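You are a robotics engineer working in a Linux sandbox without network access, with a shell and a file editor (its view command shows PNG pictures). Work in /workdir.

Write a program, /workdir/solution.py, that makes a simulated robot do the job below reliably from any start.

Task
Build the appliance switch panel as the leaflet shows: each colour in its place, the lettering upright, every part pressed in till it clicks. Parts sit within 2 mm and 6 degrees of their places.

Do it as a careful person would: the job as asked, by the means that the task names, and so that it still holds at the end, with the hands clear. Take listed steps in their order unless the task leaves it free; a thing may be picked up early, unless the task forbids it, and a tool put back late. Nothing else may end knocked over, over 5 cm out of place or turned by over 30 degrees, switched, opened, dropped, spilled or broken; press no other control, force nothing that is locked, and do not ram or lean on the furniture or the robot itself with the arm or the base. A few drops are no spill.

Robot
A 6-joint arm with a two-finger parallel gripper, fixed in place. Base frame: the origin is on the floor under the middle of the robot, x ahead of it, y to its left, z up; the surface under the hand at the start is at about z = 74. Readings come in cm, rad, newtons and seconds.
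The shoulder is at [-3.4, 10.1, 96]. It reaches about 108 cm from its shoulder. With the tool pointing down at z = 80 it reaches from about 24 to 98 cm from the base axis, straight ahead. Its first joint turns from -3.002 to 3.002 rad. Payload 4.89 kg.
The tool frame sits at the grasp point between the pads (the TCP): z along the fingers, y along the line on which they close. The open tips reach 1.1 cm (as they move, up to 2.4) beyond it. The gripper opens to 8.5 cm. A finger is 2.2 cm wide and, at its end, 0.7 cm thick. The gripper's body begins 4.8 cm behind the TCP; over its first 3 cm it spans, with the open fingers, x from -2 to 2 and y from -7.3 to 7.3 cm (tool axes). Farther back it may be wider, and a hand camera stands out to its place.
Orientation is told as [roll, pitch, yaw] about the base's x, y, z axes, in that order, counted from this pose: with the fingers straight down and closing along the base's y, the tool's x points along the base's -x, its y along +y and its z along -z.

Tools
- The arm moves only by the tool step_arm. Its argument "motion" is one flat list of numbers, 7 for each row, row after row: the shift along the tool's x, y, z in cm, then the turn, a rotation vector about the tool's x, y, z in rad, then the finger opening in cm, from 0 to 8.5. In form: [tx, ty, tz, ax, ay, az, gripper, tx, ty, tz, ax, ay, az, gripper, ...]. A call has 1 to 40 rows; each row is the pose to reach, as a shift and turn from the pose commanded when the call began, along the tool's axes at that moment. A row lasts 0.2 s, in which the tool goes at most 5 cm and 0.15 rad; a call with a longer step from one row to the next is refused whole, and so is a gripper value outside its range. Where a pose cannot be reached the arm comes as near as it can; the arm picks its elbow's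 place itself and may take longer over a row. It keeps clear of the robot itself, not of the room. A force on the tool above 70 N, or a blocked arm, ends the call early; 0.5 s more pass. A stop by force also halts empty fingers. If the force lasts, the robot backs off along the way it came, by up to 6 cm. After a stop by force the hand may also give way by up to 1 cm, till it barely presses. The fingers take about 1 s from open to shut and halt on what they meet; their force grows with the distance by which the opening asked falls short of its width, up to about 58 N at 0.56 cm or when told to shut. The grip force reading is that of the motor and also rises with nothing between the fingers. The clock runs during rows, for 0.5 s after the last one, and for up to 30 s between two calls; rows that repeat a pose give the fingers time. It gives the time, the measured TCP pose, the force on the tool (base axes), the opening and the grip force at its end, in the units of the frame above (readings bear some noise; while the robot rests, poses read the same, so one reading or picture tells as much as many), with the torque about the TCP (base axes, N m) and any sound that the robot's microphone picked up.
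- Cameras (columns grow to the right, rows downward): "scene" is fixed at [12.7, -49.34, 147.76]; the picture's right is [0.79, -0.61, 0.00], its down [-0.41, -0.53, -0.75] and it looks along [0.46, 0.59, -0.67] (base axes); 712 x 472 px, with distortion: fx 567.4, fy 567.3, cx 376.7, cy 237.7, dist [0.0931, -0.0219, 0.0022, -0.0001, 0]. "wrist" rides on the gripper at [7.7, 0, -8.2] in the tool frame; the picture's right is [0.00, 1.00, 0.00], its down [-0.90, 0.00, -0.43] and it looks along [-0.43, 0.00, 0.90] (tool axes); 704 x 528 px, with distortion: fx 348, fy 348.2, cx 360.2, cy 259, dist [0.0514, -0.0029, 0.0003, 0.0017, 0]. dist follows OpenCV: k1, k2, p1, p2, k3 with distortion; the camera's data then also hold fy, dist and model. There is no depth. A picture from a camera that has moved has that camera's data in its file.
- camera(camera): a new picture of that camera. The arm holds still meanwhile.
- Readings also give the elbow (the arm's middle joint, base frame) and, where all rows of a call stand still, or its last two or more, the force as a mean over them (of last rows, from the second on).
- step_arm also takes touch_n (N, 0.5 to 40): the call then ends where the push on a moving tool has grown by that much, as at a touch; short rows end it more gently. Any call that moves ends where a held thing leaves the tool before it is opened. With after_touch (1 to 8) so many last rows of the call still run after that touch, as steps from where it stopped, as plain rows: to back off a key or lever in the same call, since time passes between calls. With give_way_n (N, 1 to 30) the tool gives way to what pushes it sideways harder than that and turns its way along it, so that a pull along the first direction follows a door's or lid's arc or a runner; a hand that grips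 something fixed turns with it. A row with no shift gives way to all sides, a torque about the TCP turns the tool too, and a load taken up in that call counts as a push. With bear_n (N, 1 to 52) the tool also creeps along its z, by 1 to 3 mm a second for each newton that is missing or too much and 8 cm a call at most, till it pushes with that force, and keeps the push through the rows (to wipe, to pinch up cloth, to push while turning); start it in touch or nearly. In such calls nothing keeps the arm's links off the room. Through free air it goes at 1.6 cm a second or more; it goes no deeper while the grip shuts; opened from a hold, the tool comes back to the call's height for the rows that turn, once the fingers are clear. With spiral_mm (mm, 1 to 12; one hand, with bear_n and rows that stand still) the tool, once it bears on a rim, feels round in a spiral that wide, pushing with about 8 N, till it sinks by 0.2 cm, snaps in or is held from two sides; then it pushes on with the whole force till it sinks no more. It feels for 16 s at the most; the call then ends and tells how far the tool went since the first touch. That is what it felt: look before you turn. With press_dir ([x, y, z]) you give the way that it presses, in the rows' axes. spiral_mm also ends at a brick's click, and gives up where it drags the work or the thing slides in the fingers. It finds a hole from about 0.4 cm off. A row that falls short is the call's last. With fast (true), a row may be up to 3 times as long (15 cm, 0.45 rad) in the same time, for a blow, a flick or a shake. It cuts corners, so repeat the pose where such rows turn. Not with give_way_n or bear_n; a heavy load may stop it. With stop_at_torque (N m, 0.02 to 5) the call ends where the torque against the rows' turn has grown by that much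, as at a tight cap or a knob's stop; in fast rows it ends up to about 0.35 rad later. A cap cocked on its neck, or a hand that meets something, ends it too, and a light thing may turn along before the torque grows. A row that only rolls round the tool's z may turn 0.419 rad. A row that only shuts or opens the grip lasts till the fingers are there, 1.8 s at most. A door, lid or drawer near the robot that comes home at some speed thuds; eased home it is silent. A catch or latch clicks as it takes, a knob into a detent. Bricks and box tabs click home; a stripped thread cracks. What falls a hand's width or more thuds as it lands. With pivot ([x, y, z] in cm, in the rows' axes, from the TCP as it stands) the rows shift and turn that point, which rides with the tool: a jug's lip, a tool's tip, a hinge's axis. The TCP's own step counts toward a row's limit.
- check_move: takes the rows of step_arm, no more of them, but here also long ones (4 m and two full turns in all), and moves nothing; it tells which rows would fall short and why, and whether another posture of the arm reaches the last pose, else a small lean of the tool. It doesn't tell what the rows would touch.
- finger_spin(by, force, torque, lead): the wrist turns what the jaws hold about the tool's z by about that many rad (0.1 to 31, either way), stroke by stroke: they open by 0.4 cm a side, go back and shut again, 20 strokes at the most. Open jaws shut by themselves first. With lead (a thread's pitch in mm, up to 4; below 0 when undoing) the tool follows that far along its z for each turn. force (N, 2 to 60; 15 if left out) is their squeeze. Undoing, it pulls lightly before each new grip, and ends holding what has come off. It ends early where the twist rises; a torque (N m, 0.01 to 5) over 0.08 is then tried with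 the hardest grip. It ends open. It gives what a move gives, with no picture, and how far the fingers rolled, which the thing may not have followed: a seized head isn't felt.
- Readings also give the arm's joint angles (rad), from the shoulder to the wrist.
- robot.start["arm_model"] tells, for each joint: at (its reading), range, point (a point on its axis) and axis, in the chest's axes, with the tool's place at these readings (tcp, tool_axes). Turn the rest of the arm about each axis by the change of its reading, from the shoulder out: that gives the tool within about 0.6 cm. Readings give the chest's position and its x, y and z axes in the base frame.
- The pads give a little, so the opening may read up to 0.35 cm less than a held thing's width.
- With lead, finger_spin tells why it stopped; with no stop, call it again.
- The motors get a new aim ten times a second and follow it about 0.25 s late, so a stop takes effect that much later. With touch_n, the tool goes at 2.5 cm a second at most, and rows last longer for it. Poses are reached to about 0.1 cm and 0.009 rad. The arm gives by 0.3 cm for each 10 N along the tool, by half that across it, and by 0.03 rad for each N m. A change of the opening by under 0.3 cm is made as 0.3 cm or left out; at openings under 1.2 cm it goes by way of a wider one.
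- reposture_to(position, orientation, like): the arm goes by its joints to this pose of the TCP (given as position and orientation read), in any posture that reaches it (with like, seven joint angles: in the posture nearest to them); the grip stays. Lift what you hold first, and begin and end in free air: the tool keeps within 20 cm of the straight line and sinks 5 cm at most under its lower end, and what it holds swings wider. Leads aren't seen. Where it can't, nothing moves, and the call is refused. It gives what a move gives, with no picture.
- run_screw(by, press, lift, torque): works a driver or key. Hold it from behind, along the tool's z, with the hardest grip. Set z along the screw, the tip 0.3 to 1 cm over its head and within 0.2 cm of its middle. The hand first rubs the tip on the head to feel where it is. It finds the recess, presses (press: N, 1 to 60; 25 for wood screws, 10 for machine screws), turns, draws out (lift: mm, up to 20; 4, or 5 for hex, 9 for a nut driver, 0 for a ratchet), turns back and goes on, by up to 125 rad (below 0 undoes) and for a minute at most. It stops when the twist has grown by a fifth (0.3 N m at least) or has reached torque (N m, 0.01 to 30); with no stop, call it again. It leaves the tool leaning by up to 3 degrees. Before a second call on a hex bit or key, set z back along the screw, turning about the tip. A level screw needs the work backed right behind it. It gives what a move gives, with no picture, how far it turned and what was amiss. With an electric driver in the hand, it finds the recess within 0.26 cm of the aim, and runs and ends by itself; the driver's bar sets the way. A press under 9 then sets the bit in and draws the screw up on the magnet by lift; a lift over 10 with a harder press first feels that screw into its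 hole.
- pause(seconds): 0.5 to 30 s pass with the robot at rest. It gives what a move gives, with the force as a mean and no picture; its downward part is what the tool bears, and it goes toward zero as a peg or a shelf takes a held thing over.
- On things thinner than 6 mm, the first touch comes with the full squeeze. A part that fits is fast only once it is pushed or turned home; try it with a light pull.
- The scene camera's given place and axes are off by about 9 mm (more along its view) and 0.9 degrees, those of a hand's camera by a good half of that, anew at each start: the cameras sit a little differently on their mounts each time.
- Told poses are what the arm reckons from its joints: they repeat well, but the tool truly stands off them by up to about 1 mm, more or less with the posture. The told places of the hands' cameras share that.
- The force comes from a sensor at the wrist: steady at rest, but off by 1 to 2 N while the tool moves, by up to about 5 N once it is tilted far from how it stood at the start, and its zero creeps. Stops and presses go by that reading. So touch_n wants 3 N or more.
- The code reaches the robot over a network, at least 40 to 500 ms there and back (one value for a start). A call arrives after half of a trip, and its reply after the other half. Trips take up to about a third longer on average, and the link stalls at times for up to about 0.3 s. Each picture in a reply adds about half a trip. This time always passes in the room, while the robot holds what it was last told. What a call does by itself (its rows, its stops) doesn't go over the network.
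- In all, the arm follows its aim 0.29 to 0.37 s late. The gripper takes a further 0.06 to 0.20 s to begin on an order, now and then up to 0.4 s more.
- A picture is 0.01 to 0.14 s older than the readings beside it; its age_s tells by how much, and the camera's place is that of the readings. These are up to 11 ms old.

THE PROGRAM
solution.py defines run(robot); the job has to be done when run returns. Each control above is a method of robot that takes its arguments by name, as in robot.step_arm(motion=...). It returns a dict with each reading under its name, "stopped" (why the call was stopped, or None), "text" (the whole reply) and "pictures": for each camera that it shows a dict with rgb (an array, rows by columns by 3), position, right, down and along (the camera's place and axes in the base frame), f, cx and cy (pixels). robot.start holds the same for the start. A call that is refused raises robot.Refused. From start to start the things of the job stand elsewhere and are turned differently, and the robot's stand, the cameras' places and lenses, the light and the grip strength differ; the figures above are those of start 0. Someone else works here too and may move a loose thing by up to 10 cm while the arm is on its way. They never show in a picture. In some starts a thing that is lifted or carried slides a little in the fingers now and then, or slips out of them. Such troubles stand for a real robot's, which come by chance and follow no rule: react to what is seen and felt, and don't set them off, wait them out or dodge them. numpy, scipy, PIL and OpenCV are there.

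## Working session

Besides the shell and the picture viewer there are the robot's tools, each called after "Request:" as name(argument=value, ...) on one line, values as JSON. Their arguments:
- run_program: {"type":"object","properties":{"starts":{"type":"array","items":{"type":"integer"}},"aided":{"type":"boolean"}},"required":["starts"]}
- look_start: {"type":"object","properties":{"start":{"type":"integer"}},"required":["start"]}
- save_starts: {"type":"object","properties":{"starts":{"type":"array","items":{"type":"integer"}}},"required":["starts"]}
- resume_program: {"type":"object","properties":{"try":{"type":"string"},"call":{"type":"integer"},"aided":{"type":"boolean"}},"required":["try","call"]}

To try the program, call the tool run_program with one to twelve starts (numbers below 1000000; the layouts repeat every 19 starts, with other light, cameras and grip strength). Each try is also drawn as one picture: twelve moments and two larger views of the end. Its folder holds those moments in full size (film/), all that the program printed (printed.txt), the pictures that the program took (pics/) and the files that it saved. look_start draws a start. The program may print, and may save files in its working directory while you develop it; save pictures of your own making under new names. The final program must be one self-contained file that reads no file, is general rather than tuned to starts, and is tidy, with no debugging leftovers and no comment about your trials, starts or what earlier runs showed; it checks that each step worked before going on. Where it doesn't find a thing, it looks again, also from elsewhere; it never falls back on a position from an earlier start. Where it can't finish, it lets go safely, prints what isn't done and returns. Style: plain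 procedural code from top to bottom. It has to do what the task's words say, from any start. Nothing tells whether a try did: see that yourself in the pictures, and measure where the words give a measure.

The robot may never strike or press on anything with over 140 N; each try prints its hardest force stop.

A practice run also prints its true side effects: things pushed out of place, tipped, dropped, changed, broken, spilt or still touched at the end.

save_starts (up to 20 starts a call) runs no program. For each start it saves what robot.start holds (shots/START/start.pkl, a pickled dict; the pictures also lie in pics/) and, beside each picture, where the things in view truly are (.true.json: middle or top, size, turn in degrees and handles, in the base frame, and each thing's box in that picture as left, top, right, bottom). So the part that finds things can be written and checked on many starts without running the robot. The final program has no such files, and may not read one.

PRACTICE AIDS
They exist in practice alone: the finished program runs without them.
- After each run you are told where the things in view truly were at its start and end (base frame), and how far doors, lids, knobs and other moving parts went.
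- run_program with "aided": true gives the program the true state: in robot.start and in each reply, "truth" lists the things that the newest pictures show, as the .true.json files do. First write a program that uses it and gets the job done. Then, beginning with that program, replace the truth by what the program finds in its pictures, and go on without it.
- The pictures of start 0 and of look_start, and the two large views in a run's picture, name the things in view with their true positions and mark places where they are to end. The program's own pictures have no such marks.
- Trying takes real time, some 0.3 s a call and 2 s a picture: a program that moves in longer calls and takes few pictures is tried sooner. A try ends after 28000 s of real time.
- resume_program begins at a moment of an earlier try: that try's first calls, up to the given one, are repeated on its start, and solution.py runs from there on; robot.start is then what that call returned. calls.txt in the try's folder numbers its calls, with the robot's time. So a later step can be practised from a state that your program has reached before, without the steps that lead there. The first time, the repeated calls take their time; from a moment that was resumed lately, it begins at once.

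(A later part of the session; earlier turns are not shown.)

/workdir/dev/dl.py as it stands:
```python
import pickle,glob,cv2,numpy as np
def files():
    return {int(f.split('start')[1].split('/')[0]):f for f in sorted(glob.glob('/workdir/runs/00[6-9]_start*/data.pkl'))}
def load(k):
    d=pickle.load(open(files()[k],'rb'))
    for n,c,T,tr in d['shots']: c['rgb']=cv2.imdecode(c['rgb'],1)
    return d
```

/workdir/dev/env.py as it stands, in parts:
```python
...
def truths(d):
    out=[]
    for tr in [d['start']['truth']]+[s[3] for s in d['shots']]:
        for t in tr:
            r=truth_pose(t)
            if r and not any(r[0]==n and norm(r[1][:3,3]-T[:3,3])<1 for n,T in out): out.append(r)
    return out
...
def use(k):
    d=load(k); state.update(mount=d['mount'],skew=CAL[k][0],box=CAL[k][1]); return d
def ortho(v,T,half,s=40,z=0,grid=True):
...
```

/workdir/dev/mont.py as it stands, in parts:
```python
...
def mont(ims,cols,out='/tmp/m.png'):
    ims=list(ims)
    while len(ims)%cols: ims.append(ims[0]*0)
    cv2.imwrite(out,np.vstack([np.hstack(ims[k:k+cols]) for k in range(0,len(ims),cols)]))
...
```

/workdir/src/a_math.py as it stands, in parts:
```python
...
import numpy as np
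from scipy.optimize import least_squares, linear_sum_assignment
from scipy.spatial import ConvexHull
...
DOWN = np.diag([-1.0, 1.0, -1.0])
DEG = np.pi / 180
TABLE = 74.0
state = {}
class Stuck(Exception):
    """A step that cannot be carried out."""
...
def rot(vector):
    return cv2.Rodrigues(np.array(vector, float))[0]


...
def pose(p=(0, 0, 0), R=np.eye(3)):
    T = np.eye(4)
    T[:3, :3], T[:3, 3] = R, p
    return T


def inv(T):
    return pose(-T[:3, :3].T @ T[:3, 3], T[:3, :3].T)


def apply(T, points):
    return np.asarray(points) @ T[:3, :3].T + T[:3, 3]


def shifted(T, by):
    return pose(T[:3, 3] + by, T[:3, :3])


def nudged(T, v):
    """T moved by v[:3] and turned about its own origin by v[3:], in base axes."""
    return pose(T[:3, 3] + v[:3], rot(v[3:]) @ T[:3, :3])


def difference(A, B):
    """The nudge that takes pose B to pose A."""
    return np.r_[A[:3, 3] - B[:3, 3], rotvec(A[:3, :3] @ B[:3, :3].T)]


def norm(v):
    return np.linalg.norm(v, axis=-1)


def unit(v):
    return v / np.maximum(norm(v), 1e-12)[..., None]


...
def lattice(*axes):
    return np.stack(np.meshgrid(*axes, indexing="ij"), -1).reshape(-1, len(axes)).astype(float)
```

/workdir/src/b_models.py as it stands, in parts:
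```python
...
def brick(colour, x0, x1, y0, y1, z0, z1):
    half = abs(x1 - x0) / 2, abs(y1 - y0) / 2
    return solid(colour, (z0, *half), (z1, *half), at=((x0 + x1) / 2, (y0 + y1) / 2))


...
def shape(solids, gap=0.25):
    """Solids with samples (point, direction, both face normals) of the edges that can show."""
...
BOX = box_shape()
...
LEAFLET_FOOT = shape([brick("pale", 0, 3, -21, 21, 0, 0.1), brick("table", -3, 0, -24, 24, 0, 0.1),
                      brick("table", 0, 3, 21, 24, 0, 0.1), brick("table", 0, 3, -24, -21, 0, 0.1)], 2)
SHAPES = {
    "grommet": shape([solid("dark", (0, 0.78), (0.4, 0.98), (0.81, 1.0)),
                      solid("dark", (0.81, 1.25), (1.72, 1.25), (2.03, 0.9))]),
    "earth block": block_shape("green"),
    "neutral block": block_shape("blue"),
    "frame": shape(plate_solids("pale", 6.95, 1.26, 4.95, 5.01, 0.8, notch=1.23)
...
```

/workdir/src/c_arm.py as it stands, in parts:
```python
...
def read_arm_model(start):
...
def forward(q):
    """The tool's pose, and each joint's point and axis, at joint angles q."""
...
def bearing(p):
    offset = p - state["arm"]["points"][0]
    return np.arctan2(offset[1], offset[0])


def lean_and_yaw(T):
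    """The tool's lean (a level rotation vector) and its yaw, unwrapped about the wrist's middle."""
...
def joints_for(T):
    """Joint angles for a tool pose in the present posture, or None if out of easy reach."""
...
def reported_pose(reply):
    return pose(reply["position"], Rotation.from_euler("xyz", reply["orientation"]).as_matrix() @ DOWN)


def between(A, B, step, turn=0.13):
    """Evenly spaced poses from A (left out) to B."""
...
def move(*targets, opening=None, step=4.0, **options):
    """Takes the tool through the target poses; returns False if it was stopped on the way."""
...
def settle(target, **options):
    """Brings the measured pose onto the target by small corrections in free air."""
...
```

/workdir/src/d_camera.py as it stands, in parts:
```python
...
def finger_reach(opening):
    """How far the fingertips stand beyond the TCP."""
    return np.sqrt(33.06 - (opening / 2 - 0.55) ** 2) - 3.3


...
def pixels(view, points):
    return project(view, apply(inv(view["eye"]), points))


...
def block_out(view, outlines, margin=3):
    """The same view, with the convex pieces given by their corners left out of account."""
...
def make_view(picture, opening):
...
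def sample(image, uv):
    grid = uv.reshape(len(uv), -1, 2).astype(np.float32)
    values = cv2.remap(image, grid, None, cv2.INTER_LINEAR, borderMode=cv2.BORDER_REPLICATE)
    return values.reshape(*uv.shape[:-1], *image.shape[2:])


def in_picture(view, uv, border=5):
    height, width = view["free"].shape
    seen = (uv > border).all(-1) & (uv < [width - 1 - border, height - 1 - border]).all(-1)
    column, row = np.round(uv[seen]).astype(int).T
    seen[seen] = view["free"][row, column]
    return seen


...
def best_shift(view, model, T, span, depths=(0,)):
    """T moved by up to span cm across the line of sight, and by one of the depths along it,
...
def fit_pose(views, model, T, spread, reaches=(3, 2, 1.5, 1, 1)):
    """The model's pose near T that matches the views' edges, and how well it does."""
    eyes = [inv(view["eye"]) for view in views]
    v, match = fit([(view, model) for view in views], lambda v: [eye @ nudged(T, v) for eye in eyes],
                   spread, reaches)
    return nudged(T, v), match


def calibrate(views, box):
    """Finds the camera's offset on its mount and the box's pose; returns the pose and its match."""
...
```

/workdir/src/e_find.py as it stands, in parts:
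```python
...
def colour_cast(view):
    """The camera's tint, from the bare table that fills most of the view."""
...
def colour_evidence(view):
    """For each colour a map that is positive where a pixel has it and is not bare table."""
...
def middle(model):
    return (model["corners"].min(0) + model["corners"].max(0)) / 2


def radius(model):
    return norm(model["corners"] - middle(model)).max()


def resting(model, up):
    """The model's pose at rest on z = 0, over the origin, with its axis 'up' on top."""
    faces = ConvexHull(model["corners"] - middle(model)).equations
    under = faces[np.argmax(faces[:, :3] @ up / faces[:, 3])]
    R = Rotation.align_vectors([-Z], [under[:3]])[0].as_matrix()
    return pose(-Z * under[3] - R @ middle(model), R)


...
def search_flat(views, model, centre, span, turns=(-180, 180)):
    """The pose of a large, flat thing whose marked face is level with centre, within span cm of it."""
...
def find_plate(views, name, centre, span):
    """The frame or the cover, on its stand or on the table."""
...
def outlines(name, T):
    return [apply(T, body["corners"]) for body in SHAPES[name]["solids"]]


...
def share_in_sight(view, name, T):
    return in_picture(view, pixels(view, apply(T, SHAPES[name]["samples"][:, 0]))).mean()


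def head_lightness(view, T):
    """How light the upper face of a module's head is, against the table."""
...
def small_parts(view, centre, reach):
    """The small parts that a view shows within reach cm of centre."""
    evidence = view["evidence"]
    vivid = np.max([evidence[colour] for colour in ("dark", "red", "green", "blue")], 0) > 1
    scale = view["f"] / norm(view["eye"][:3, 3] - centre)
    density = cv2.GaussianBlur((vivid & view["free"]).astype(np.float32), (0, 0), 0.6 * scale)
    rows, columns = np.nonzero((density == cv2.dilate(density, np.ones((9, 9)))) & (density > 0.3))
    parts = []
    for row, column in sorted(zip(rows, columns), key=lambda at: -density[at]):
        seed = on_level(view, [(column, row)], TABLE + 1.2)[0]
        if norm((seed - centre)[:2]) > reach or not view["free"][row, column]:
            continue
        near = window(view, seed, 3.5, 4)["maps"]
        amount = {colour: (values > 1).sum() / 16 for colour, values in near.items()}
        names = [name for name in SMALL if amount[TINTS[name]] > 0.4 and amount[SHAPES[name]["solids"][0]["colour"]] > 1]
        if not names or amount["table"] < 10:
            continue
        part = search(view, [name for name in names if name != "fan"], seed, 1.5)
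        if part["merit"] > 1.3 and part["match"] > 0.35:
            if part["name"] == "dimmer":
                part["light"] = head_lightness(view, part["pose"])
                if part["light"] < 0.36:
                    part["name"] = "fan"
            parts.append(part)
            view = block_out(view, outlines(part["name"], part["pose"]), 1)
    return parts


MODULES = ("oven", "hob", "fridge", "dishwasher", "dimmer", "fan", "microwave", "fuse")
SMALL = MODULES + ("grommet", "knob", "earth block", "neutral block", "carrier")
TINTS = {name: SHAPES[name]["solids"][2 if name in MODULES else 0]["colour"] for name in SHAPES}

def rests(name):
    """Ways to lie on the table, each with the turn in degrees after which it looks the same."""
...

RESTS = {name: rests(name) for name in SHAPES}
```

```bash
cd /workdir; python - <<'E'
s=open('src/a_math.py').read().replace(', linear_sum_assignment','')
s=s.replace('''def nudged(''','''def spun(T, angle):
    """T turned about its own z."""
    return T @ pose(R=rot(Z * angle))


def nudged(''').rstrip()+'\n\n\n'
open('src/a_math.py','w').write(s)
s=open('src/b_models.py').read().lstrip()
s=s.replace('''SHAPES = {
''','''SHAPES = {
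    "box": BOX,
    "stand": shape([brick("wood", -7.6, 7.6, -8, 8, 0, 1.2)], 2),
    "leaflet": shape([brick("pale", 0.55 * z - 0.5, 20, -21.5, 21.5, z, z + 3.5) for z in np.arange(0, 28, 3.5)], 9),
''').rstrip()+'''
PLATES = ("frame", "cover")
MODULES = ("oven", "hob", "fridge", "dishwasher", "dimmer", "fan", "microwave", "fuse")
ROCKERS = ("oven", "hob", "fridge", "dishwasher", "microwave")
ROUND = ("grommet", "knob")
SMALL = MODULES + ROUND + ("earth block", "neutral block", "carrier")

# The leaflet's steps: each part with its place in the box's frame.
STEPS = [
    ("grommet", (-2, 2.4, 0.7)), ("grommet", (-2, -2.4, 0.7)),
    ("earth block", (3, 2.8, 1.5)), ("neutral block", (3, -2.8, 1.5)),
    ("frame", (0, 0, 4.7)),
    *[(name, (3.1 if i < 4 else -3.1, 3.75 - 2.5 * (i % 4), 5.5)) for i, name in enumerate(MODULES)],
    ("cover", (0, 0, 5.6)),
    ("knob", (-3.1, 3.75, 6.7)), ("knob", (-3.1, 1.25, 6.7)),
    ("carrier", (-3.1, -3.75, 5.65)),
]

# How a part is held for fitting, across its x: the width there and the point between the fingertips.
# From 'hover' cm over its place it is lined up; 'rim' cm over it, it meets the edge of its seat.
FITTING = {
    "grommet": {"width": 2.5, "tips": (0, 0, 1.05), "hover": 3.0, "rim": 0.8},
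    "earth block": {"width": 1.2, "tips": (0, 0, 0.62), "hover": 2.5, "rim": 0.38},
    "neutral block": {"width": 1.2, "tips": (0, 0, 0.62), "hover": 2.5, "rim": 0.38},
    "frame": {"width": 3.52, "tips": (0, 0, 0.17), "hover": 2.2, "rim": 0.8},
    **dict.fromkeys(MODULES, {"width": 3.0, "tips": (0, 0, 0.35), "hover": 4.8, "rim": 2.0}),
    "cover": {"width": 3.06, "tips": (0, -0.4, 0.36), "hover": 3.0, "rim": 1.05},
    "knob": {"width": 2.1, "tips": (0, 0, 0.5), "hover": 2.2, "rim": 0.85},
    "carrier": {"width": 2.38, "tips": (0, 0, 1.25), "hover": 3.2, "rim": 1.0},
}


'''
open('src/b_models.py','w').write(s)
s=open('src/e_find.py').read().lstrip()
a=s.index('MODULES = ('); b=s.index('TINTS =')
s=s[:a]+s[b:]
s=s.replace('[0]["colour"] for name in SHAPES}','["colour"] for name in SMALL}').replace('else 0]["colour"] for name in SHAPES}','else 0]["colour"] for name in SMALL}').replace('RESTS = {name: rests(name) for name in SHAPES}','RESTS = {name: rests(name) for name in SMALL}')
s=s.replace('''                part["light"] = head_lightness(view, part["pose"])
                if part["light"] < 0.36:
                    part["name"] = "fan"
''','''                part["lights"] = [head_lightness(view, part["pose"])]
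''')
open('src/e_find.py','w').write(s.rstrip()+'\n\n\n')
for f in ('c_arm','d_camera'):
    s=open(f'src/{f}.py').read().strip()+'\n\n\n'; open(f'src/{f}.py','w').write(s)
E
grep -n "TINTS =" src/e_find.py
cat > src/f_clear.py <<'E'
# ---------------------------------------------------------------- keeping clear

def hand_balls(opening):
    """Rows (x, y, z, radius) that cover the hand, in the tool frame."""
    inner, heights = opening / 2, finger_reach(opening) - np.arange(0, 4, 0.75)
    finger = np.vstack([lattice([-1.1, -0.4, 0.4, 1.1], [inner, inner + 0.75], heights, [0]),
                        lattice([-0.8, 0, 0.8], [inner + 1.45], heights - 0.2, [0]),
                        [[0, inner + 1.4, heights[0] - 5.4, 1.9], [0, 5.3, -7, 2], [0, 2, -7, 2.2]]])
    body = lattice([0], [0], [-11, -15, -19], [4.3])
    others = [[8.2, 0, -8.8, 2.6], [4.5, 0, -9, 2.6], [-4.6, 0, -8.3, 2.6], [0, 0, -24, 6.5]]
    return np.vstack([finger, finger * [1, -1, 1, 1], body, others])


def obstacles(but=None):
    """A box around each solid of each known thing: inverse poses and half sizes."""
    frames, halves = [], []
    for thing in state["fixed"] + state["loose"]:
        if thing is not but:
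            for body in SHAPES[thing["name"]]["solids"]:
                frames.append(inv(thing["pose"] @ pose(middle(body))))
                halves.append(np.ptp(body["corners"], axis=0) / 2)
    return np.reshape(frames, (-1, 4, 4)), np.reshape(halves, (-1, 1, 3))


def distances(points, blocks):
    """From each point to the nearest obstacle."""
    frames, halves = blocks
    outside = np.abs(points @ frames[:, :3, :3].transpose(0, 2, 1) + frames[:, None, :3, 3]) - halves
    return (norm(np.maximum(outside, 0)) + np.minimum(outside.max(-1), 0)).min(0, initial=99)


def clearance(T, opening, blocks, load=()):
    """The least gap from arm, hand and load (points in the tool frame) to an obstacle, and to the table."""
    q = joints_for(T)
    if q is None:
        return -9, -9
    hand, joints = hand_balls(opening), forward(q)[1]
    arm = np.vstack([joints[4], np.linspace(joints[3], joints[2], 5)])
    points = np.vstack([apply(T, hand[:, :3]), arm, apply(T, np.reshape(load, (-1, 3)))])
    radii = np.r_[hand[:, 3], np.full(len(arm), 7), np.zeros(len(load))]
    return (distances(points, blocks) - radii).min(), (points[:, 2] - radii).min() - TABLE


def load_points():
    if state["held"] is None:
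        return ()
    points = SHAPES[state["held"]["name"]]["samples"][:, 0]
    return apply(state["held"]["pose"], points[::1 + len(points) // 100])


def raised(T, height):
    return shifted(T, Z * max(0, height - T[2, 3]))


def route(target, opening):
    """The corners of a low, free way to the target that rises and sinks only straight up and down."""
    start, blocks, load = state["aim"], obstacles(), load_points()
    axis = state["arm"]["points"][0]
    for height in min(start[2, 3], target[2, 3]) + np.array([0, 2, 4, 6, 9, 12, 16, 21, 27]):
        A, B = raised(start, height), raised(target, height)
        halfway = between(A, B, 5)
        halfway = halfway[(len(halfway) - 1) // 2]
        outward = unit((halfway[:3, 3] - axis) * [1, 1, 0])
        for corners in ([A, B], [A, shifted(halfway, 12 * outward), B], [A, shifted(halfway, -12 * outward), B]):
            rows = [T for a, b in zip(corners, corners[1:]) for T in between(a, b, 2)]
            gaps = (clearance(T, opening, blocks, load) for T in rows[len(rows) // 2:] + rows[:len(rows) // 2])
            if all(gap > 1 and height_gap > 4.3 for gap, height_gap in gaps):
                return corners
    raise Stuck("no free way")


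def go(*targets, **options):
    if not move(*targets, **options):
        raise Stuck(state["reply"]["stopped"])


def travel(target, opening=None):
    """Goes to a pose in free air."""
    state["aim"] = state["tool"]
    corners = route(target, max(state["reply"]["width"], opening or 0))
    if corners[0][2, 3] > state["aim"][2, 3] + 0.1 and opening not in (None, state["opening"]):
        go(corners[0])
    go(*corners, target, target, opening=opening)


def rise(by):
    """Straight up, or as nearly so as the arm reaches."""
    inward = -unit((state["tool"][:3, 3] - state["arm"]["points"][0]) * [1, 1, 0])
    ends = [shifted(state["aim"], Z * by + inward * back) for back in (0, 0.5, 1, 2)]
    go(next((T for T in ends if joints_for(T) is not None), ends[-1]), step=2)


E
cat > src/g_look.py <<'E'
# ---------------------------------------------------------------- keeping track of the table

def place(thing):
    return apply(thing["pose"], middle(SHAPES[thing["name"]]))


def apart(a, b):
    return norm((a - b)[..., :2])


def without(view, things, margin=1):
    return block_out(view, [piece for thing in things for piece in outlines(thing["name"], thing["pose"])], margin)


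def take_view():
    view = make_view(state["robot"].camera(camera="wrist")["pictures"]["wrist"], state["reply"]["width"])
    if state["cast"] is None:
        state["cast"] = colour_cast(view)
    return {**view, "evidence": colour_evidence(view)}


def view_pose(point, distance, yaw, pitch):
    """The tool pose from which the hand camera faces a point."""
    camera = pose(point, rot(Z * yaw) @ rot(Y * pitch * DEG) @ DOWN @ state["mount"][:3, :3])
    return camera @ pose(-Z * distance) @ inv(state["mount"])


def look_at(point, distance, turn=0.0):
    """A view of a point from about that far, with the hand turned about so much from facing outward."""
    blocks = obstacles()
    for farther, aside, pitch in lattice([0, 4, 9], [turn, 0, 0.8, -0.8], [10, 0, -10, -20]):
        T = view_pose(point, distance + farther, 0.8 * bearing(point) + aside, pitch)
        gap, height = clearance(T, 8.5, blocks)
        if gap > 2 and height > 5:
            travel(T, 8.5)
            return take_view()
    raise Stuck("no place to look from")


def find_box():
    """Finds the box, and from several views of it the camera's true place on the hand."""
    for x, y, z in ((48, 5, 112), (52, -12, 110), (52, 22, 110), (60, 5, 110)):
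        state.update(skew=np.zeros(6), cast=None, fixed=[])
        travel(pose((x, y, z), rot(Y * 10 * DEG) @ DOWN), 8.5)
        view = take_view()
        box = search_flat([view], BOX, np.array([x + 14, y, TABLE + 1.5]), 35)
        seen = best_shift(view, BOX, box, 1.2, np.arange(-2, 2.1))
        if fit_pose([view], BOX, seen, [0.5, 0.5, 0.5, 0.02, 0.02, 0.03])[1] < 0.52:
            continue
        state["fixed"], views = [{"name": "box", "pose": box}], []
        for yaw, pitch, distance in ((0, 0, 27), (90, 0, 19), (150, 8, 24), (0, 28, 21), (-90, 0, 19), (-45, -20, 22)):
            T = view_pose(box[:3, 3] + 3 * Z, distance, yaw * DEG, pitch)
            if joints_for(T) is not None:
                travel(T)
                views.append(take_view())
        state["box"], match = calibrate(views, box)
        if match > 0.7:
            state["fixed"] = [{"name": "box", "pose": state["box"]}]
            return
    raise Stuck("the box was not found")


def forget(thing):
    state["loose"] = [other for other in state["loose"] if other is not thing]


def note_plate(views, name, centre, span):
    """Looks for the frame or the cover and enters it in the map."""
    others = [thing for thing in state["fixed"] if thing["name"] != "stand"]
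    others += [thing for thing in state["loose"] if thing["name"] in PLATES and thing["name"] != name]
    plate = find_plate([without(view, others) for view in views], name, centre, span)
    if plate["match"] < 0.6 or plate["sight"] < 0.3:
        return []
    state["loose"] = [thing for thing in state["loose"] if thing["name"] != name] + [plate]
    stands = [thing for thing in state["fixed"] if thing["name"] == "stand"]
    if plate["pose"][2, 3] > TABLE + 0.6 and all(apart(place(stand), place(plate)) > 12 for stand in stands):
        state["fixed"].append({"name": "stand", "pose": pose([*place(plate)[:2], TABLE], state["box"][:3, :3])})
    return [plate]


def name_pale_modules():
    """The dimmer and the fan module differ only in that the dimmer's head is lighter."""
    pale = sorted((thing for thing in state["loose"] if "lights" in thing), key=lambda thing: -np.mean(thing["lights"]))
    wanted = not any(thing["name"] == "dimmer" for thing in state["fixed"])
    for thing in pale:
        lighter = thing is pale[0] and (len(pale) > 1 or np.mean(thing["lights"]) > 0.36)
        thing["name"] = "dimmer" if wanted and lighter else "fan"


def lamp_contrast(view, T):
    """Positive if a rocker's white lamp is at the +x end, negative if it is at the other."""
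    patch = lattice(np.linspace(0.55, 0.75, 3), np.linspace(-0.35, 0.35, 9), [1.4])
    ends = [sample(view["image"], pixels(view, apply(T, patch * [end, 1, 1]))).min(-1) for end in (1, -1)]
    return np.percentile(ends[0], 30) - np.percentile(ends[1], 30)


def upright(thing):
    return thing["pose"][2, 2] > 0.9


def note_small_parts(view, centre, reach, close=False):
    """Enters the parts that a view shows in the map; a close view also strikes out what has gone."""
    view = without(view, state["fixed"] + [thing for thing in state["loose"] if thing["name"] in PLATES])
    found = small_parts(view, centre, reach)
    earlier = [thing for thing in state["loose"] if thing["name"] in SMALL]
    for part in found:
        twins = [old for old in earlier if apart(place(old), place(part)) < 1.8]
        earlier = [old for old in earlier if not any(old is twin for twin in twins)]
        if twins and part["sight"] < min(0.8, twins[0]["sight"]):
            continue
        for twin in twins:
            forget(twin)
            if "lights" in part:
                part["lights"] += twin.get("lights", [])
            if upright(part) and part["pose"][:3, 0] @ twin["pose"][:3, 0] < 0:
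                part["pose"] = spun(part["pose"], np.pi)
        if part["name"] in ROCKERS and upright(part) and lamp_contrast(view, part["pose"]) < 0:
            part["pose"] = spun(part["pose"], np.pi)
        state["loose"].append(part)
    for old in earlier:
        if close and apart(place(old), centre) < reach - 2 and share_in_sight(view, old["name"], old["pose"]) > 0.85:
            forget(old)
    name_pale_modules()
    return found


def survey():
    """Looks over the whole table around the box, each time from other places."""
    count = state["surveys"] = state["surveys"] + 1
    offset = np.array([[0, 0, 0], [4, 10, 0], [-6, -10, 0]])[(count - 1) % 3]
    box, views = state["box"][:3, 3], []
    for x, y in ((-16, -36), (-16, -12), (-16, 12), (-16, 36), (13, 36), (13, 12), (13, -12), (13, -36)):
        point = box + offset + [x, y, 0]
        try:
            views.append((look_at(point, 34, 0.35 * (count - 1) - 0.3 * bearing(point)), point))
        except Stuck:
            continue
    if not views:
        raise Stuck("the table cannot be seen")
    if count == 1:
        leaflet = search_flat([view for view, _ in views], LEAFLET_FOOT, box, 40, (-24, 25))
        state["fixed"].append({"name": "leaflet", "pose": leaflet})
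    for name in reversed(PLATES):
        if not any(thing["name"] == name for thing in state["fixed"]):
            note_plate([view for view, _ in views], name, box, 50)
    for view, point in views:
        note_small_parts(view, point, 26)


def locate(name):
    """A loose part of that name, freshly seen from close by."""
    surveys = 0
    for attempt in range(12):
        known = [thing for thing in state["loose"] if thing["name"] == name]
        if not known:
            if surveys == 3:
                break
            surveys += 1
            survey()
            continue
        guess = min(known, key=lambda thing: apart(place(thing), state["tool"][:3, 3]) + 100 * (thing["sight"] < 0.8))
        centre, turn = place(guess), (0, 0, 0.9, -0.9)[attempt % 4]
        if name in PLATES:
            found = note_plate([look_at(centre, 27, turn)], name, centre, 12)
        else:
            found = note_small_parts(look_at(centre, 20, turn), centre, 11, close=True)
        for part in found:
            if part["name"] == name and part["sight"] > 0.7 and apart(place(part), centre) < 5:
                if any(part is thing for thing in state["loose"]):
                    return part
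        forget(guess)
        if not any(part["name"] == name for part in found):
            view = look_at(centre, 34, turn + 0.5)
            if name in PLATES:
                note_plate([view], name, centre, 20)
            else:
                note_small_parts(view, centre, 22)
    raise Stuck("it was not found")


E
cat > src/h_handle.py <<'E'
# ---------------------------------------------------------------- picking and placing

def grip_pose(tips, closing, approach, width):
    """The tool pose with the fingertips about a point, closed to that width."""
    return pose(tips - approach * finger_reach(width), np.c_[np.cross(closing, approach), closing, approach])


def poses_alike(part):
    """The part's pose, and for a round part others that look the same."""
    if part["name"] not in ROUND:
        return [part["pose"]]
    if abs(part["pose"][2, 2]) > 0.9:
        return [spun(part["pose"], angle) for angle in np.arange(0, 180, 20) * DEG]
    return [spun(part["pose"], np.arctan2(-part["pose"][2, 0], part["pose"][2, 1]))]


def fitting_grips(part):
    """Grips from straight above an upright part, with which it can be put in its place."""
    hold = FITTING[part["name"]]
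    for T in poses_alike(part):
        for side in (1, -1):
            tool = T @ grip_pose(np.array(hold["tips"]), side * X, -Z, hold["width"])
            yield {"tool": tool, "part": T, "width": hold["width"], "cost": 0}


def widest(name, axis):
    """A part's width along one of its axes, and the middle of the place where it is that wide."""
    corners = SHAPES[name]["corners"]
    along = corners @ axis
    ends = [corners[np.abs(along - end) < 0.015] for end in (along.min(), along.max())]
    return np.ptp(along), np.mean([(end.min(0) + end.max(0)) / 2 for end in ends], 0)


def leaning_grip(name, T, closing, lean, turn):
    """A grip across one of the part's level axes that leans about that axis, after which the part
    can be set down turned by so much about it. The fingertips stay off the table both times."""
    width, centre = widest(name, closing)
    up = unit(T[2, :3] - closing * (T[2, :3] @ closing))
    approach = rot(closing * lean) @ -up
    tips = centre + 0.45 * approach
    for above in (up, rot(-closing * turn) @ up):
        lowest = tips @ above - 1.1 * abs(np.cross(closing, approach) @ above)
        tips = tips + above * max(0, (SHAPES[name]["corners"] @ above).min() + 0.25 - lowest)
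    rest = resting(SHAPES[name], rot(-closing * turn) @ up)
    return {"tool": T @ grip_pose(tips, closing, approach, width), "part": T, "width": width, "rest": rest}


def level_axes(T, axes):
    return [side * axis for axis in axes for side in (1, -1) if abs(T[2, :3] @ axis) < 0.3]


def turning_grips(part):
    """Grips that lean toward the part's top, so that a quarter turn brings the top further up."""
    for T in poses_alike(part):
        for closing in level_axes(T, (X, Y)):
            for way in (1, -1):
                if (rot(-closing * way * np.pi / 2) @ T[2, :3])[2] < T[2, 2] + 0.5:
                    continue
                for degrees in (30, 36, 43, 50, 57):
                    grip = leaning_grip(part["name"], T, closing, -way * degrees * DEG, way * np.pi / 2)
                    after = grip["rest"] @ inv(T) @ grip["tool"]
                    balls = hand_balls(grip["width"])[-7:]
                    room = min((apply(tool, balls[:, :3])[:, 2] - balls[:, 3]).min()
                               for tool in (after, shifted(grip["tool"], -Z * TABLE)))
                    if room > 0.7:
                        yield {**grip, "cost": -0.3 * min(room, 2)}


def shifting_grips(part):
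    """Grips with which a part can be moved just as it lies."""
    for T in poses_alike(part):
        for closing in level_axes(T, (X, Y, Z)):
            for degrees in (0, 15, -15, 30, -30):
                grip = leaning_grip(part["name"], T, closing, degrees * DEG, 0)
                grip["cost"] = abs(degrees) / 50 + 0.5 * abs(closing[2])
                yield grip
                if degrees == 0:
                    tips = grip["tool"] @ pose(Z * finger_reach(grip["width"]))
                    for tilt in (10 * DEG, -10 * DEG):
                        tool = tips @ pose(-0.3 * Z, rot(X * tilt)) @ pose(-Z * finger_reach(grip["width"]))
                        yield {**grip, "tool": tool, "cost": grip["cost"] + 1.5}


def swing(A, B):
    return norm(lean_and_yaw(A) - lean_and_yaw(B))


def best_grip(part, grips):
    """The grip, of those given, that leaves the hand most room; None if none leaves enough."""
    blocks, options = obstacles(but=part), []
    for grip in grips:
        if joints_for(shifted(grip["tool"], 5 * Z)) is None:
            continue
        for play, cost in ((1.4, 0), (0.9, 0.6)):
            gap = clearance(grip["tool"], grip["width"] + play, blocks)[0]
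            if gap > (0.05 if part["name"] in PLATES else 0.25):
                cost += grip["cost"] - min(gap, 1.2) + 0.05 * swing(grip["tool"], state["aim"])
                options.append((cost, {**grip, "opening": grip["width"] + play}))
    return min(options, key=lambda option: option[0])[1] if options else None


def feel_down(target, force=5, fine=0.3):
    """Straight down to a pose, slowly toward the end; False if something is touched on the way."""
    rows = between(state["aim"], raised(target, min(state["aim"][2, 3], target[2, 3] + 1.2)), 0.5)
    return move(*rows, *between(rows[-1], target, fine), target, touch_n=force)


def pick(part, grip):
    tool = grip["tool"]
    travel(raised(shifted(tool, 5 * Z), 0), grip["opening"])
    above = shifted(tool, 0.8 * Z)
    if not (feel_down(above, fine=0.5) and settle(above, touch_n=5) and feel_down(tool)):
        if state["tool"][2, 3] > tool[2, 3] + 0.25:
            raise Stuck("the fingers met something")
        go(shifted(state["aim"], 0.15 * Z))
    go(state["aim"], opening=0)
    if abs(state["reply"]["width"] - grip["width"] + 0.05) > 0.3:
        raise Stuck("the fingers did not close on it")
    held = inv(state["tool"]) @ grip["part"]
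    aligned = inv(tool) @ grip["part"]
    aligned[[0, 2], 3] = held[[0, 2], 3]
    forget(part)
    state["held"] = {**part, "pose": aligned, "play": grip["opening"] - grip["width"]}
    rise(4)
    check_hold(grip["width"])


def check_hold(width):
    if state["reply"]["width"] < width - 0.5:
        raise Stuck("it slipped out of the fingers")


def release(play):
    """Opens the fingers by so much and lifts the hand clear; returns the part as it was left."""
    held, state["held"] = state["held"], None
    part = held and {**held, "pose": state["tool"] @ held["pose"]}
    go(state["aim"], opening=state["reply"]["width"] + play)
    rise(5)
    return part


def landing(rest, shunned):
    """A tool pose that sets the held part on a free spot of the table, lying as in rest."""
    held, blocks, here = state["held"], obstacles(), state["tool"][:3, 3]
    box = state["box"][:3, 3] * [1, 1, 0] + Z * TABLE
    spots = box + lattice(np.arange(-27, 16, 3), np.arange(-42, 43, 3), [0])
    room = distances(spots + 0.5 * Z, blocks) - radius(SHAPES[held["name"]])
    reach = apart(spots, state["arm"]["points"][0])
    crossing = (apart(np.linspace(here, spots, 12), box) < 11).mean(0)
    costs = apart(spots, here) + 100 * crossing + 6 * np.maximum(0, 5 - room) + 2 * np.maximum(0, reach - 68)
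    for spot in shunned:
        room[apart(spots, spot) < 8] = 0
    usable = (room > 2) & (reach > 36) & (reach < 80)
    for spot in spots[usable][np.argsort(costs[usable])]:
        tools = [spun(pose(spot), yaw) @ rest @ inv(held["pose"]) for yaw in np.arange(0, 360, 20) * DEG]
        for tool in sorted(tools, key=lambda tool: swing(tool, state["aim"])):
            if clearance(tool, state["reply"]["width"] + 1.4, blocks)[0] > 1.5:
                if joints_for(shifted(tool, 7 * Z)) is not None:
                    return tool
    raise Stuck("no free spot to set it down")


def put_down(rest):
    """Sets the held part down on a free spot of the table."""
    shunned, width = [], state["reply"]["width"]
    while len(shunned) < 4:
        tool = landing(rest, shunned)
        travel(shifted(tool, 4.5 * Z))
        check_hold(width)
        feel_down(shifted(tool, -0.3 * Z), force=4, fine=0.2)
        check_hold(width)
        if state["tool"][2, 3] < tool[2, 3] + 0.8:
            break
        shunned.append(tool[:3, 3])
        rise(4)
    state["loose"].append(release(1.4))


def rearrange(part):
    """One step toward having a part upright and free: turns it, moves it, or moves a neighbour."""
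    grip = None if upright(part) else best_grip(part, turning_grips(part))
    grip = grip or best_grip(part, shifting_grips(part))
    if grip is None:
        near = [thing for thing in state["loose"] if thing is not part and thing["name"] in SMALL
                and apart(place(thing), place(part)) < radius(SHAPES[part["name"]]) + 6]
        for part in sorted(near, key=lambda thing, centre=place(part): apart(place(thing), centre)):
            grip = best_grip(part, shifting_grips(part))
            if grip:
                break
        else:
            raise Stuck("the fingers cannot get at it")
    pick(part, grip)
    put_down(grip["rest"])


def fetch(name):
    """Gets a part of that name into the hand, held for fitting."""
    for _ in range(7):
        part = locate(name)
        grip = best_grip(part, fitting_grips(part)) if upright(part) else None
        if grip:
            return pick(part, grip)
        rearrange(part)
    raise Stuck("it could not be set upright")


E
cat > src/i_seat.py <<'E'
# ---------------------------------------------------------------- fitting parts

def panel_shape():
    """The box with all that is fitted in it so far, as one shape."""
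    solids = list(BOX["solids"])
    for thing in state["fixed"]:
        if "home" in thing:
            home = np.array(thing["home"])
            for body in SHAPES[thing["name"]]["solids"]:
                edges, planes = body["edges"].copy(), body["planes"].copy()
                edges[:, :2] += home
                planes[:, 3] += planes[:, :3] @ home
                solids.append({**body, "corners": body["corners"] + home, "edges": edges, "planes": planes})
    return shape(solids, 0.4)


def find_held(view):
    """The held part's pose in the tool frame and its match. It may have slid or swung between the pads."""
    model, expected = SHAPES[state["held"]["name"]], state["held"]["pose"]
    tool = inv(view["eye"]) @ view["tool"]

    def refine(T, spread):
        v, match = fit([(view, model)], lambda v: [tool @ nudged(T, v)], spread, (4, 3, 2, 1.5, 1, 1))
        return nudged(T, v), match

    options = [refine(expected, [0.2, 0.06, 0.08, 0.01, 0.015, 0.02])]
    for degrees in (0, 8, -8, 18, -18):
        T = view["tool"] @ nudged(expected, np.r_[0, 0, 0, Y * degrees * DEG])
        T = inv(view["tool"]) @ best_shift(view, model, T, 0.8, (-0.5, 0, 0.5))
        if abs(T[1, 3] - expected[1, 3]) < 0.25:
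            T, match = refine(T, [0.3, 0.06, 0.3, 0.01, 0.08, 0.03])
            options.append((T, match - 0.08))
    return max(options, key=lambda option: option[1])


def line_up(home, panel):
    """Hovers over the part's place and works out, from part and panel in one picture, the tool pose
    that takes it home."""
    held = state["held"]
    name, box, width = held["name"], state["box"], state["reply"]["width"]
    turns = (0,) if name in MODULES + ("frame",) else (0, np.pi)
    turn = min(turns, key=lambda turn: swing(spun(box @ pose(home), turn) @ inv(held["pose"]), state["aim"]))
    goal = spun(box @ pose(home), turn) @ inv(held["pose"])
    travel(shifted(goal, Z * FITTING[name]["hover"]))
    for _ in range(3):
        check_hold(width)
        view = take_view()
        held["pose"], match = find_held(view)
        view = block_out(view, outlines(name, view["tool"] @ held["pose"]), 3)
        box, panel_match = fit_pose([view], panel, state["box"], [0.12, 0.12, 0.08, 0.002, 0.002, 0.005])
        if match < 0.35 or panel_match < 0.35:
            raise Stuck("part and panel could not be made out together")
        earlier, goal = goal, spun(box @ pose(home), turn) @ inv(held["pose"])
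        if norm(lean_and_yaw(goal)[:2]) > 8 * DEG or abs(apply(held["pose"], FITTING[name]["tips"])[2] - finger_reach(width)) > 0.35:
            raise Stuck("it has slid in the fingers")
        change = difference(goal, earlier)
        if norm(change[:3]) < 0.4 and norm(change[3:]) < 3 * DEG:
            break
        go(*[shifted(goal, Z * FITTING[name]["hover"])] * 2, touch_n=6)
    return goal


def clicked():
    return "snap" in state["heard"] or "click" in state["heard"]


def push(lowest, limit):
    """Pushes down in small steps till a click, till the force reaches the limit, or till the tool has
    sunk to the lowest height; then eases off."""
    for _ in range(12):
        if clicked() or state["reply"]["wrist_force"][2] > limit or state["tool"][2, 3] < lowest:
            break
        if not move(shifted(state["aim"], -0.35 * Z), step=0.18):
            break
    move(raised(state["aim"], state["tool"][2, 3]), step=0.5)


def press_home(name, home):
    """Presses on a part that lies in its seat, with the shut fingertips."""
    top = SHAPES[name]["corners"][:, 2].max()
    goal = state["box"] @ pose(home) @ grip_pose(top * Z, Y, -Z, 0)
    travel(shifted(goal, 3 * Z), 0)
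    settle(shifted(goal, 3 * Z))
    feel_down(shifted(goal, -0.2 * Z), fine=0.2)
    push(goal[2, 3] - 0.3, 48)
    rise(4)


def insert(home, panel):
    """Puts the held part in its place and presses it in till it clicks."""
    name = state["held"]["name"]
    rim = FITTING[name]["rim"]
    for attempt in range(3):
        goal = line_up(home, panel)
        state["heard"] = ""
        above = shifted(goal, Z * (rim + 0.35))
        if feel_down(above, fine=0.5) and settle(above, touch_n=5):
            feel_down(shifted(goal, Z * (0.95 if name == "cover" else -0.1)), force=7, fine=0.15)
        check_hold(FITTING[name]["width"])
        height = state["tool"][2, 3] - goal[2, 3]
        if name == "cover" or height < 0.7 * rim:
            break
        if attempt and height < rim + 0.3:
            move(state["aim"], state["aim"], bear_n=10, spiral_mm=3)
            if clicked() or state["tool"][2, 3] - goal[2, 3] < 0.7 * rim:
                break
        rise(1.5)
    else:
        raise Stuck("it does not go into its seat")
    if name != "cover":
        push(goal[2, 3] - 0.12, 38)
    release(0.7)
    state["fixed"].append({"name": name, "pose": state["box"] @ pose(home), "home": home})
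    if not clicked():
        press_home(name, home)
    return clicked()


def recover():
    """After a step that failed: sets down what is held, or notes where it fell, and lifts the hand."""
    held = state["held"]
    state["aim"] = state["tool"]
    if held and state["reply"]["width"] > 0.8:
        rise(3)
        put_down(resting(SHAPES[held["name"]], (state["tool"] @ held["pose"])[2, :3]))
    elif held:
        state["held"] = None
        spot = state["tool"][:3, 3] * [1, 1, 0] + Z * (TABLE + 1)
        state["loose"].append({**held, "pose": pose(spot), "sight": 1})
        rise(3)
    else:
        release(1.2 if state["opening"] == 0 else 0)


def fit_part(name, home):
    """Fetches and fits one part, with fresh tries after mishaps; returns what went wrong, if it failed."""
    panel, trouble = panel_shape(), None
    for _ in range(6):
        try:
            if trouble:
                recover()
            fetch(name)
            return None if insert(home, panel) else "it did not click"
        except (Stuck, state["robot"].Refused) as error:
            trouble = str(error)
    return trouble


def run(robot):
    tool, picture = reported_pose(robot.start), robot.start["pictures"]["wrist"]
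    camera = pose(picture["position"], np.c_[picture["right"], picture["down"], picture["along"]])
    state.update(robot=robot, reply=robot.start, tool=tool, aim=tool, opening=8.5, heard="", held=None,
                 mount=inv(tool) @ camera, fixed=[], loose=[], surveys=0)
    read_arm_model(robot.start)
    find_box()
    survey()
    for name, home in STEPS:
        trouble = fit_part(name, home)
        if trouble:
            print(f"Not done: the {name}, because {trouble}.")
            break
    travel(pose(state["box"][:3, 3] + [-15, 0, 28], DOWN), 8.5)
E
cat > /tmp/p.py <<'E'
exec(open('/workdir/dev/env.py').read())
for k in sorted(files()):
    d=use(k); read_arm_model(d['start']); t0=time.time()
    TR=truths(d); box=state['box']
    state.update(fixed=[dict(name='box',pose=box),dict(name='leaflet',pose=box@pose([21,11,0]))]+[dict(name='stand',pose=pose([*T[:2,3],TABLE])) for n,T in TR if n in PLATES],loose=[dict(name=n,pose=T,sight=1) for n,T in TR],held=None)
    state['aim']=state['tool']=pose([60,0,90],DOWN); out=[]
    for name,home in STEPS:
        part=[t for t in state['loose'] if t['name']==name]
        if not part: out.append(name+':missing'); continue
        part=part[0]
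        if upright(part): g=best_grip(part,fitting_grips(part)); tag=''
        else: g=best_grip(part,turning_grips(part))
        if g is None:
            g=best_grip(part,shifting_grips(part)); out.append(f"{name}:{'shift' if g else 'BLOCKED'}(r{apart(place(part),state['arm']['points'][0]):.0f})")
        forget(part)
        if g and 'rest' in g:
            state['held']={**part,'pose':inv(g['tool'])@g['part']}; state['aim']=state['tool']=shifted(g['tool'],4*Z); state['reply']={'width':g['width']}
            try:
                L=landing(g['rest'],[]); R=route(shifted(L,4.5*Z),g['width'])
                if '-v' in sys.argv: print(name,(lean_and_yaw(g['tool'])/DEG).round(),(lean_and_yaw(L)/DEG).round(),g['tool'][:3,3],L[:3,3],len(R),R[0][2,3],clearance(L,g['width'],obstacles()),clearance(g['tool'],g['width'],obstacles()))
            except Stuck as e: out.append(name+':'+str(e))
            state['held']=None
        state['fixed'].append(dict(name=name,pose=box@pose(home)))
    print(k,out,round(time.time()-t0,1))
    if '-v' in sys.argv: break
E
python /tmp/p.py -v; python /tmp/p.py
```

```text
237:TINTS = {name: SHAPES[name]["solids"][2 if name in MODULES else 0]["colour"] for name in SMALL}
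oven [ -35.   10. -106.] [  48.  -18. -110.] [ 62.696 -11.721  76.738] [ 62.996 -12.342  77.199] 2 82.73760729271905 (np.float64(2.802982666136048), np.float64(0.945533270728717)) (np.float64(1.7692264880964665), np.float64(0.28133598449034025))
hob [-36.  -0. -90.] [  48.  -18. -110.] [ 72.8   -14.965  76.738] [ 71.996 -15.342  77.199] 2 82.73760729271905 (np.float64(2.4051603284622822), np.float64(0.945533270728717)) (np.float64(3.8988648917513786), np.float64(0.28133598449034025))
fridge [ 19. -31.  32.] [  9.  51. -10.] [58.883 -0.36  76.738] [58.898  0.756 77.199] 2 82.73760729271905 (np.float64(2.1973964242209494), np.float64(0.9455332707287312)) (np.float64(5.120756178316978), np.float64(0.28133598449034025))
dishwasher [  0.  -0. -21.] [ -0.  -0. -30.] [86.741 16.838 77.044] [72.141 -4.796 76.999] 3 83.04371499148277 (np.float64(6.277657704279202), np.float64(0.7537926329203799)) (np.float64(2.961225429441351), np.float64(0.8067934641356516))
dimmer [ 34. -11.  72.] [-48. -18. 110.] [53.462 10.458 76.723] [53.996 11.352 77.199] 2 82.72277670101484 (np.float64(2.8338011092117914), np.float64(0.945533270728717)) (np.float64(6.13061948694636), np.float64(0.2665053927861294))
fan [ 34. -11.  72.] [-48.  18.  70.] [ 52.462 -22.342  76.723] [ 51.976 -21.648  77.199] 2 82.72277670101484 (np.float64(12.685708649323306), np.float64(0.945533270728717)) (np.float64(15.915727083668774), np.float64(0.2665053927861294))
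microwave [ -10.   35. -164.] [   9.  -51. -170.] [ 76.479 -26.404  76.738] [ 68.074 -23.244  77.199] 2 82.73760729271905 (np.float64(12.107592282063894), np.float64(0.9455332707287027)) (np.float64(6.408262438555452), np.float64(0.28133598449034025))
fuse [  0. -36.  -0.] [-9. 51. 10.] [80.343 32.2   76.743] [58.898 31.254 77.199] 2 82.74295066767131 (np.float64(2.297869565670931), np.float64(0.9455332707287312)) (np.float64(2.509974668033195), np.float64(0.28667935944260137))
1 ['dishwasher:shift(r83)', 'knob:missing'] 1.4
1 ['dishwasher:shift(r83)', 'knob:missing'] 1.3
2 ['hob:shift(r35)', 'dishwasher:shift(r68)', 'fan:shift(r66)', 'fuse:shift(r35)', 'knob:missing'] 1.6
3 ['neutral block:shift(r95)', 'fuse:shift(r80)', 'knob:missing', 'carrier:shift(r79)'] 1.9
4 ['oven:shift(r76)', 'fridge:shift(r41)', 'knob:missing'] 1.4
5 ['neutral block:BLOCKED(r95)', 'fan:shift(r80)', 'knob:missing'] 1.5
6 ['oven:shift(r39)', 'fan:shift(r74)', 'knob:missing'] 1.3
7 ['oven:shift(r93)', 'microwave:shift(r59)', 'knob:missing'] 1.4
8 ['hob:shift(r72)', 'knob:missing'] 1.3
9 ['hob:shift(r32)', 'knob:missing'] 1.1
10 ['oven:shift(r60)', 'hob:shift(r74)', 'fan:shift(r83)', 'knob:missing'] 1.6
11 ['knob:shift(r84)', 'knob:missing'] 2.5
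12 ['grommet:BLOCKED(r82)', 'earth block:shift(r93)', 'fridge:shift(r84)', 'microwave:BLOCKED(r80)', 'knob:missing'] 3.1
13 ['microwave:shift(r69)', 'knob:missing'] 1.2
14 ['dishwasher:shift(r42)', 'knob:missing'] 1.4
15 ['dimmer:shift(r30)', 'knob:missing'] 1.2
16 ['hob:shift(r46)', 'fuse:shift(r79)', 'knob:missing'] 1.4
17 ['grommet:shift(r94)', 'dishwasher:shift(r79)', 'fuse:shift(r79)', 'knob:missing', 'carrier:BLOCKED(r85)'] 3.0
18 ['microwave:shift(r33)', 'knob:missing'] 1.1
19 ['oven:shift(r69)', 'hob:shift(r45)', 'fan:shift(r71)', 'knob:missing'] 1.4
```

```bash
cd /workdir; cat > dev/mk_leaf.py <<'E'
exec(open('/workdir/dev/env.py').read())
def ev(c):
    v=make_view(c,8.5); v['evidence']=colour_evidence(v); return v
out={}
for k in sorted(files()):
    d=use(k); state['cast']=colour_cast(make_view(d['shots'][0][1],8.5))
    out[k]=search_flat([ev(c) for n,c,T,tr in d['shots'][7:15]],LEAFLET_FOOT,state['box'][:3,3],40,(-24,25))
pickle.dump(out,open('/workdir/dev/leaf.pkl','wb'))
E
python dev/mk_leaf.py; sed -i "s/box@pose(\[21,11,0\])/pickle.load(open('dev\/leaf.pkl','rb'))[k]/; s/out.append(name+':missing'); //; s/(r{apart(place(part),state\['arm'\]\['points'\]\[0\]):.0f})/(r{apart(place(part),state['arm']['points'][0]):.0f} {(place(part)-box[:3,3])[:2].round()})/" /tmp/p.py; cp /tmp/p.py dev/plan.py; python dev/plan.py
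cat > /tmp/l.py <<'E'
exec(open('/workdir/dev/env.py').read())
def ev(c):
    v=make_view(c,8.5); return v
ims=[]
for k in (3,12,17):
    d=use(k); box=state['box']; V=[ev(c) for n,c,T,tr in d['shots'][7:15]]
    for c,z in (([16,-23,0],1.2),([-1,30,0],1.2)):
        P=box@pose(c); v=max(V,key=lambda v:in_picture(v,pixels(v,apply(P,lattice([-9,0,9],[-9,0,9],[0])))).mean()-.001*norm(v['eye'][:3,3]-P[:3,3]))
        ims.append(ortho(v,P,11,14,z=z))
mont(ims,3)
E
python /tmp/l.py
```

```text
1 ['dishwasher:shift(r83 [15.  1.])'] 1.4
2 ['hob:shift(r35 [-16. -15.])', 'dishwasher:shift(r68 [16.  1.])', 'fan:shift(r66 [ 15. -10.])', 'fuse:shift(r35 [-18.   1.])'] 1.6
3 ['neutral block:shift(r95 [15. 39.])', 'fuse:shift(r80 [12.  3.])', 'carrier:shift(r79 [12. -5.])'] 1.9
4 ['oven:shift(r76 [15. -3.])', 'fridge:shift(r41 [-21. -12.])'] 1.3
5 ['neutral block:shift(r95 [26. 35.])', 'fan:shift(r80 [  6. -43.])'] 1.7
6 ['oven:shift(r39 [-12.  -6.])', 'fan:shift(r74 [ 16. -37.])'] 1.3
7 ['oven:shift(r93 [ 20. -39.])', 'microwave:shift(r59 [ -9. -15.])'] 1.4
8 ['hob:shift(r72 [15. -3.])'] 1.5
9 ['hob:shift(r32 [-28. -20.])'] 1.1
10 ['oven:shift(r60 [-10. -17.])', 'hob:shift(r74 [  4. -18.])', 'fan:shift(r83 [17. -2.])'] 1.6
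11 [] 1.0
12 ['earth block:shift(r93 [18. 38.])', 'fridge:shift(r84 [ 17. -42.])', 'microwave:shift(r80 [19. -8.])'] 1.7
13 ['microwave:shift(r69 [14.  8.])'] 1.3
14 ['dishwasher:shift(r42 [-15.  -8.])'] 1.2
15 ['dimmer:shift(r30 [-21.  -4.])'] 1.2
16 ['hob:shift(r46 [-16.  -4.])', 'fuse:shift(r79 [13. 14.])'] 1.4
17 ['grommet:shift(r94 [17. 41.])', 'dishwasher:shift(r79 [17. -2.])', 'fuse:shift(r79 [15.  8.])'] 3.0
18 ['microwave:shift(r33 [-19. -14.])'] 1.2
19 ['oven:shift(r69 [12. -2.])', 'hob:shift(r45 [-12.  -2.])', 'fan:shift(r71 [15. -9.])'] 1.5
```

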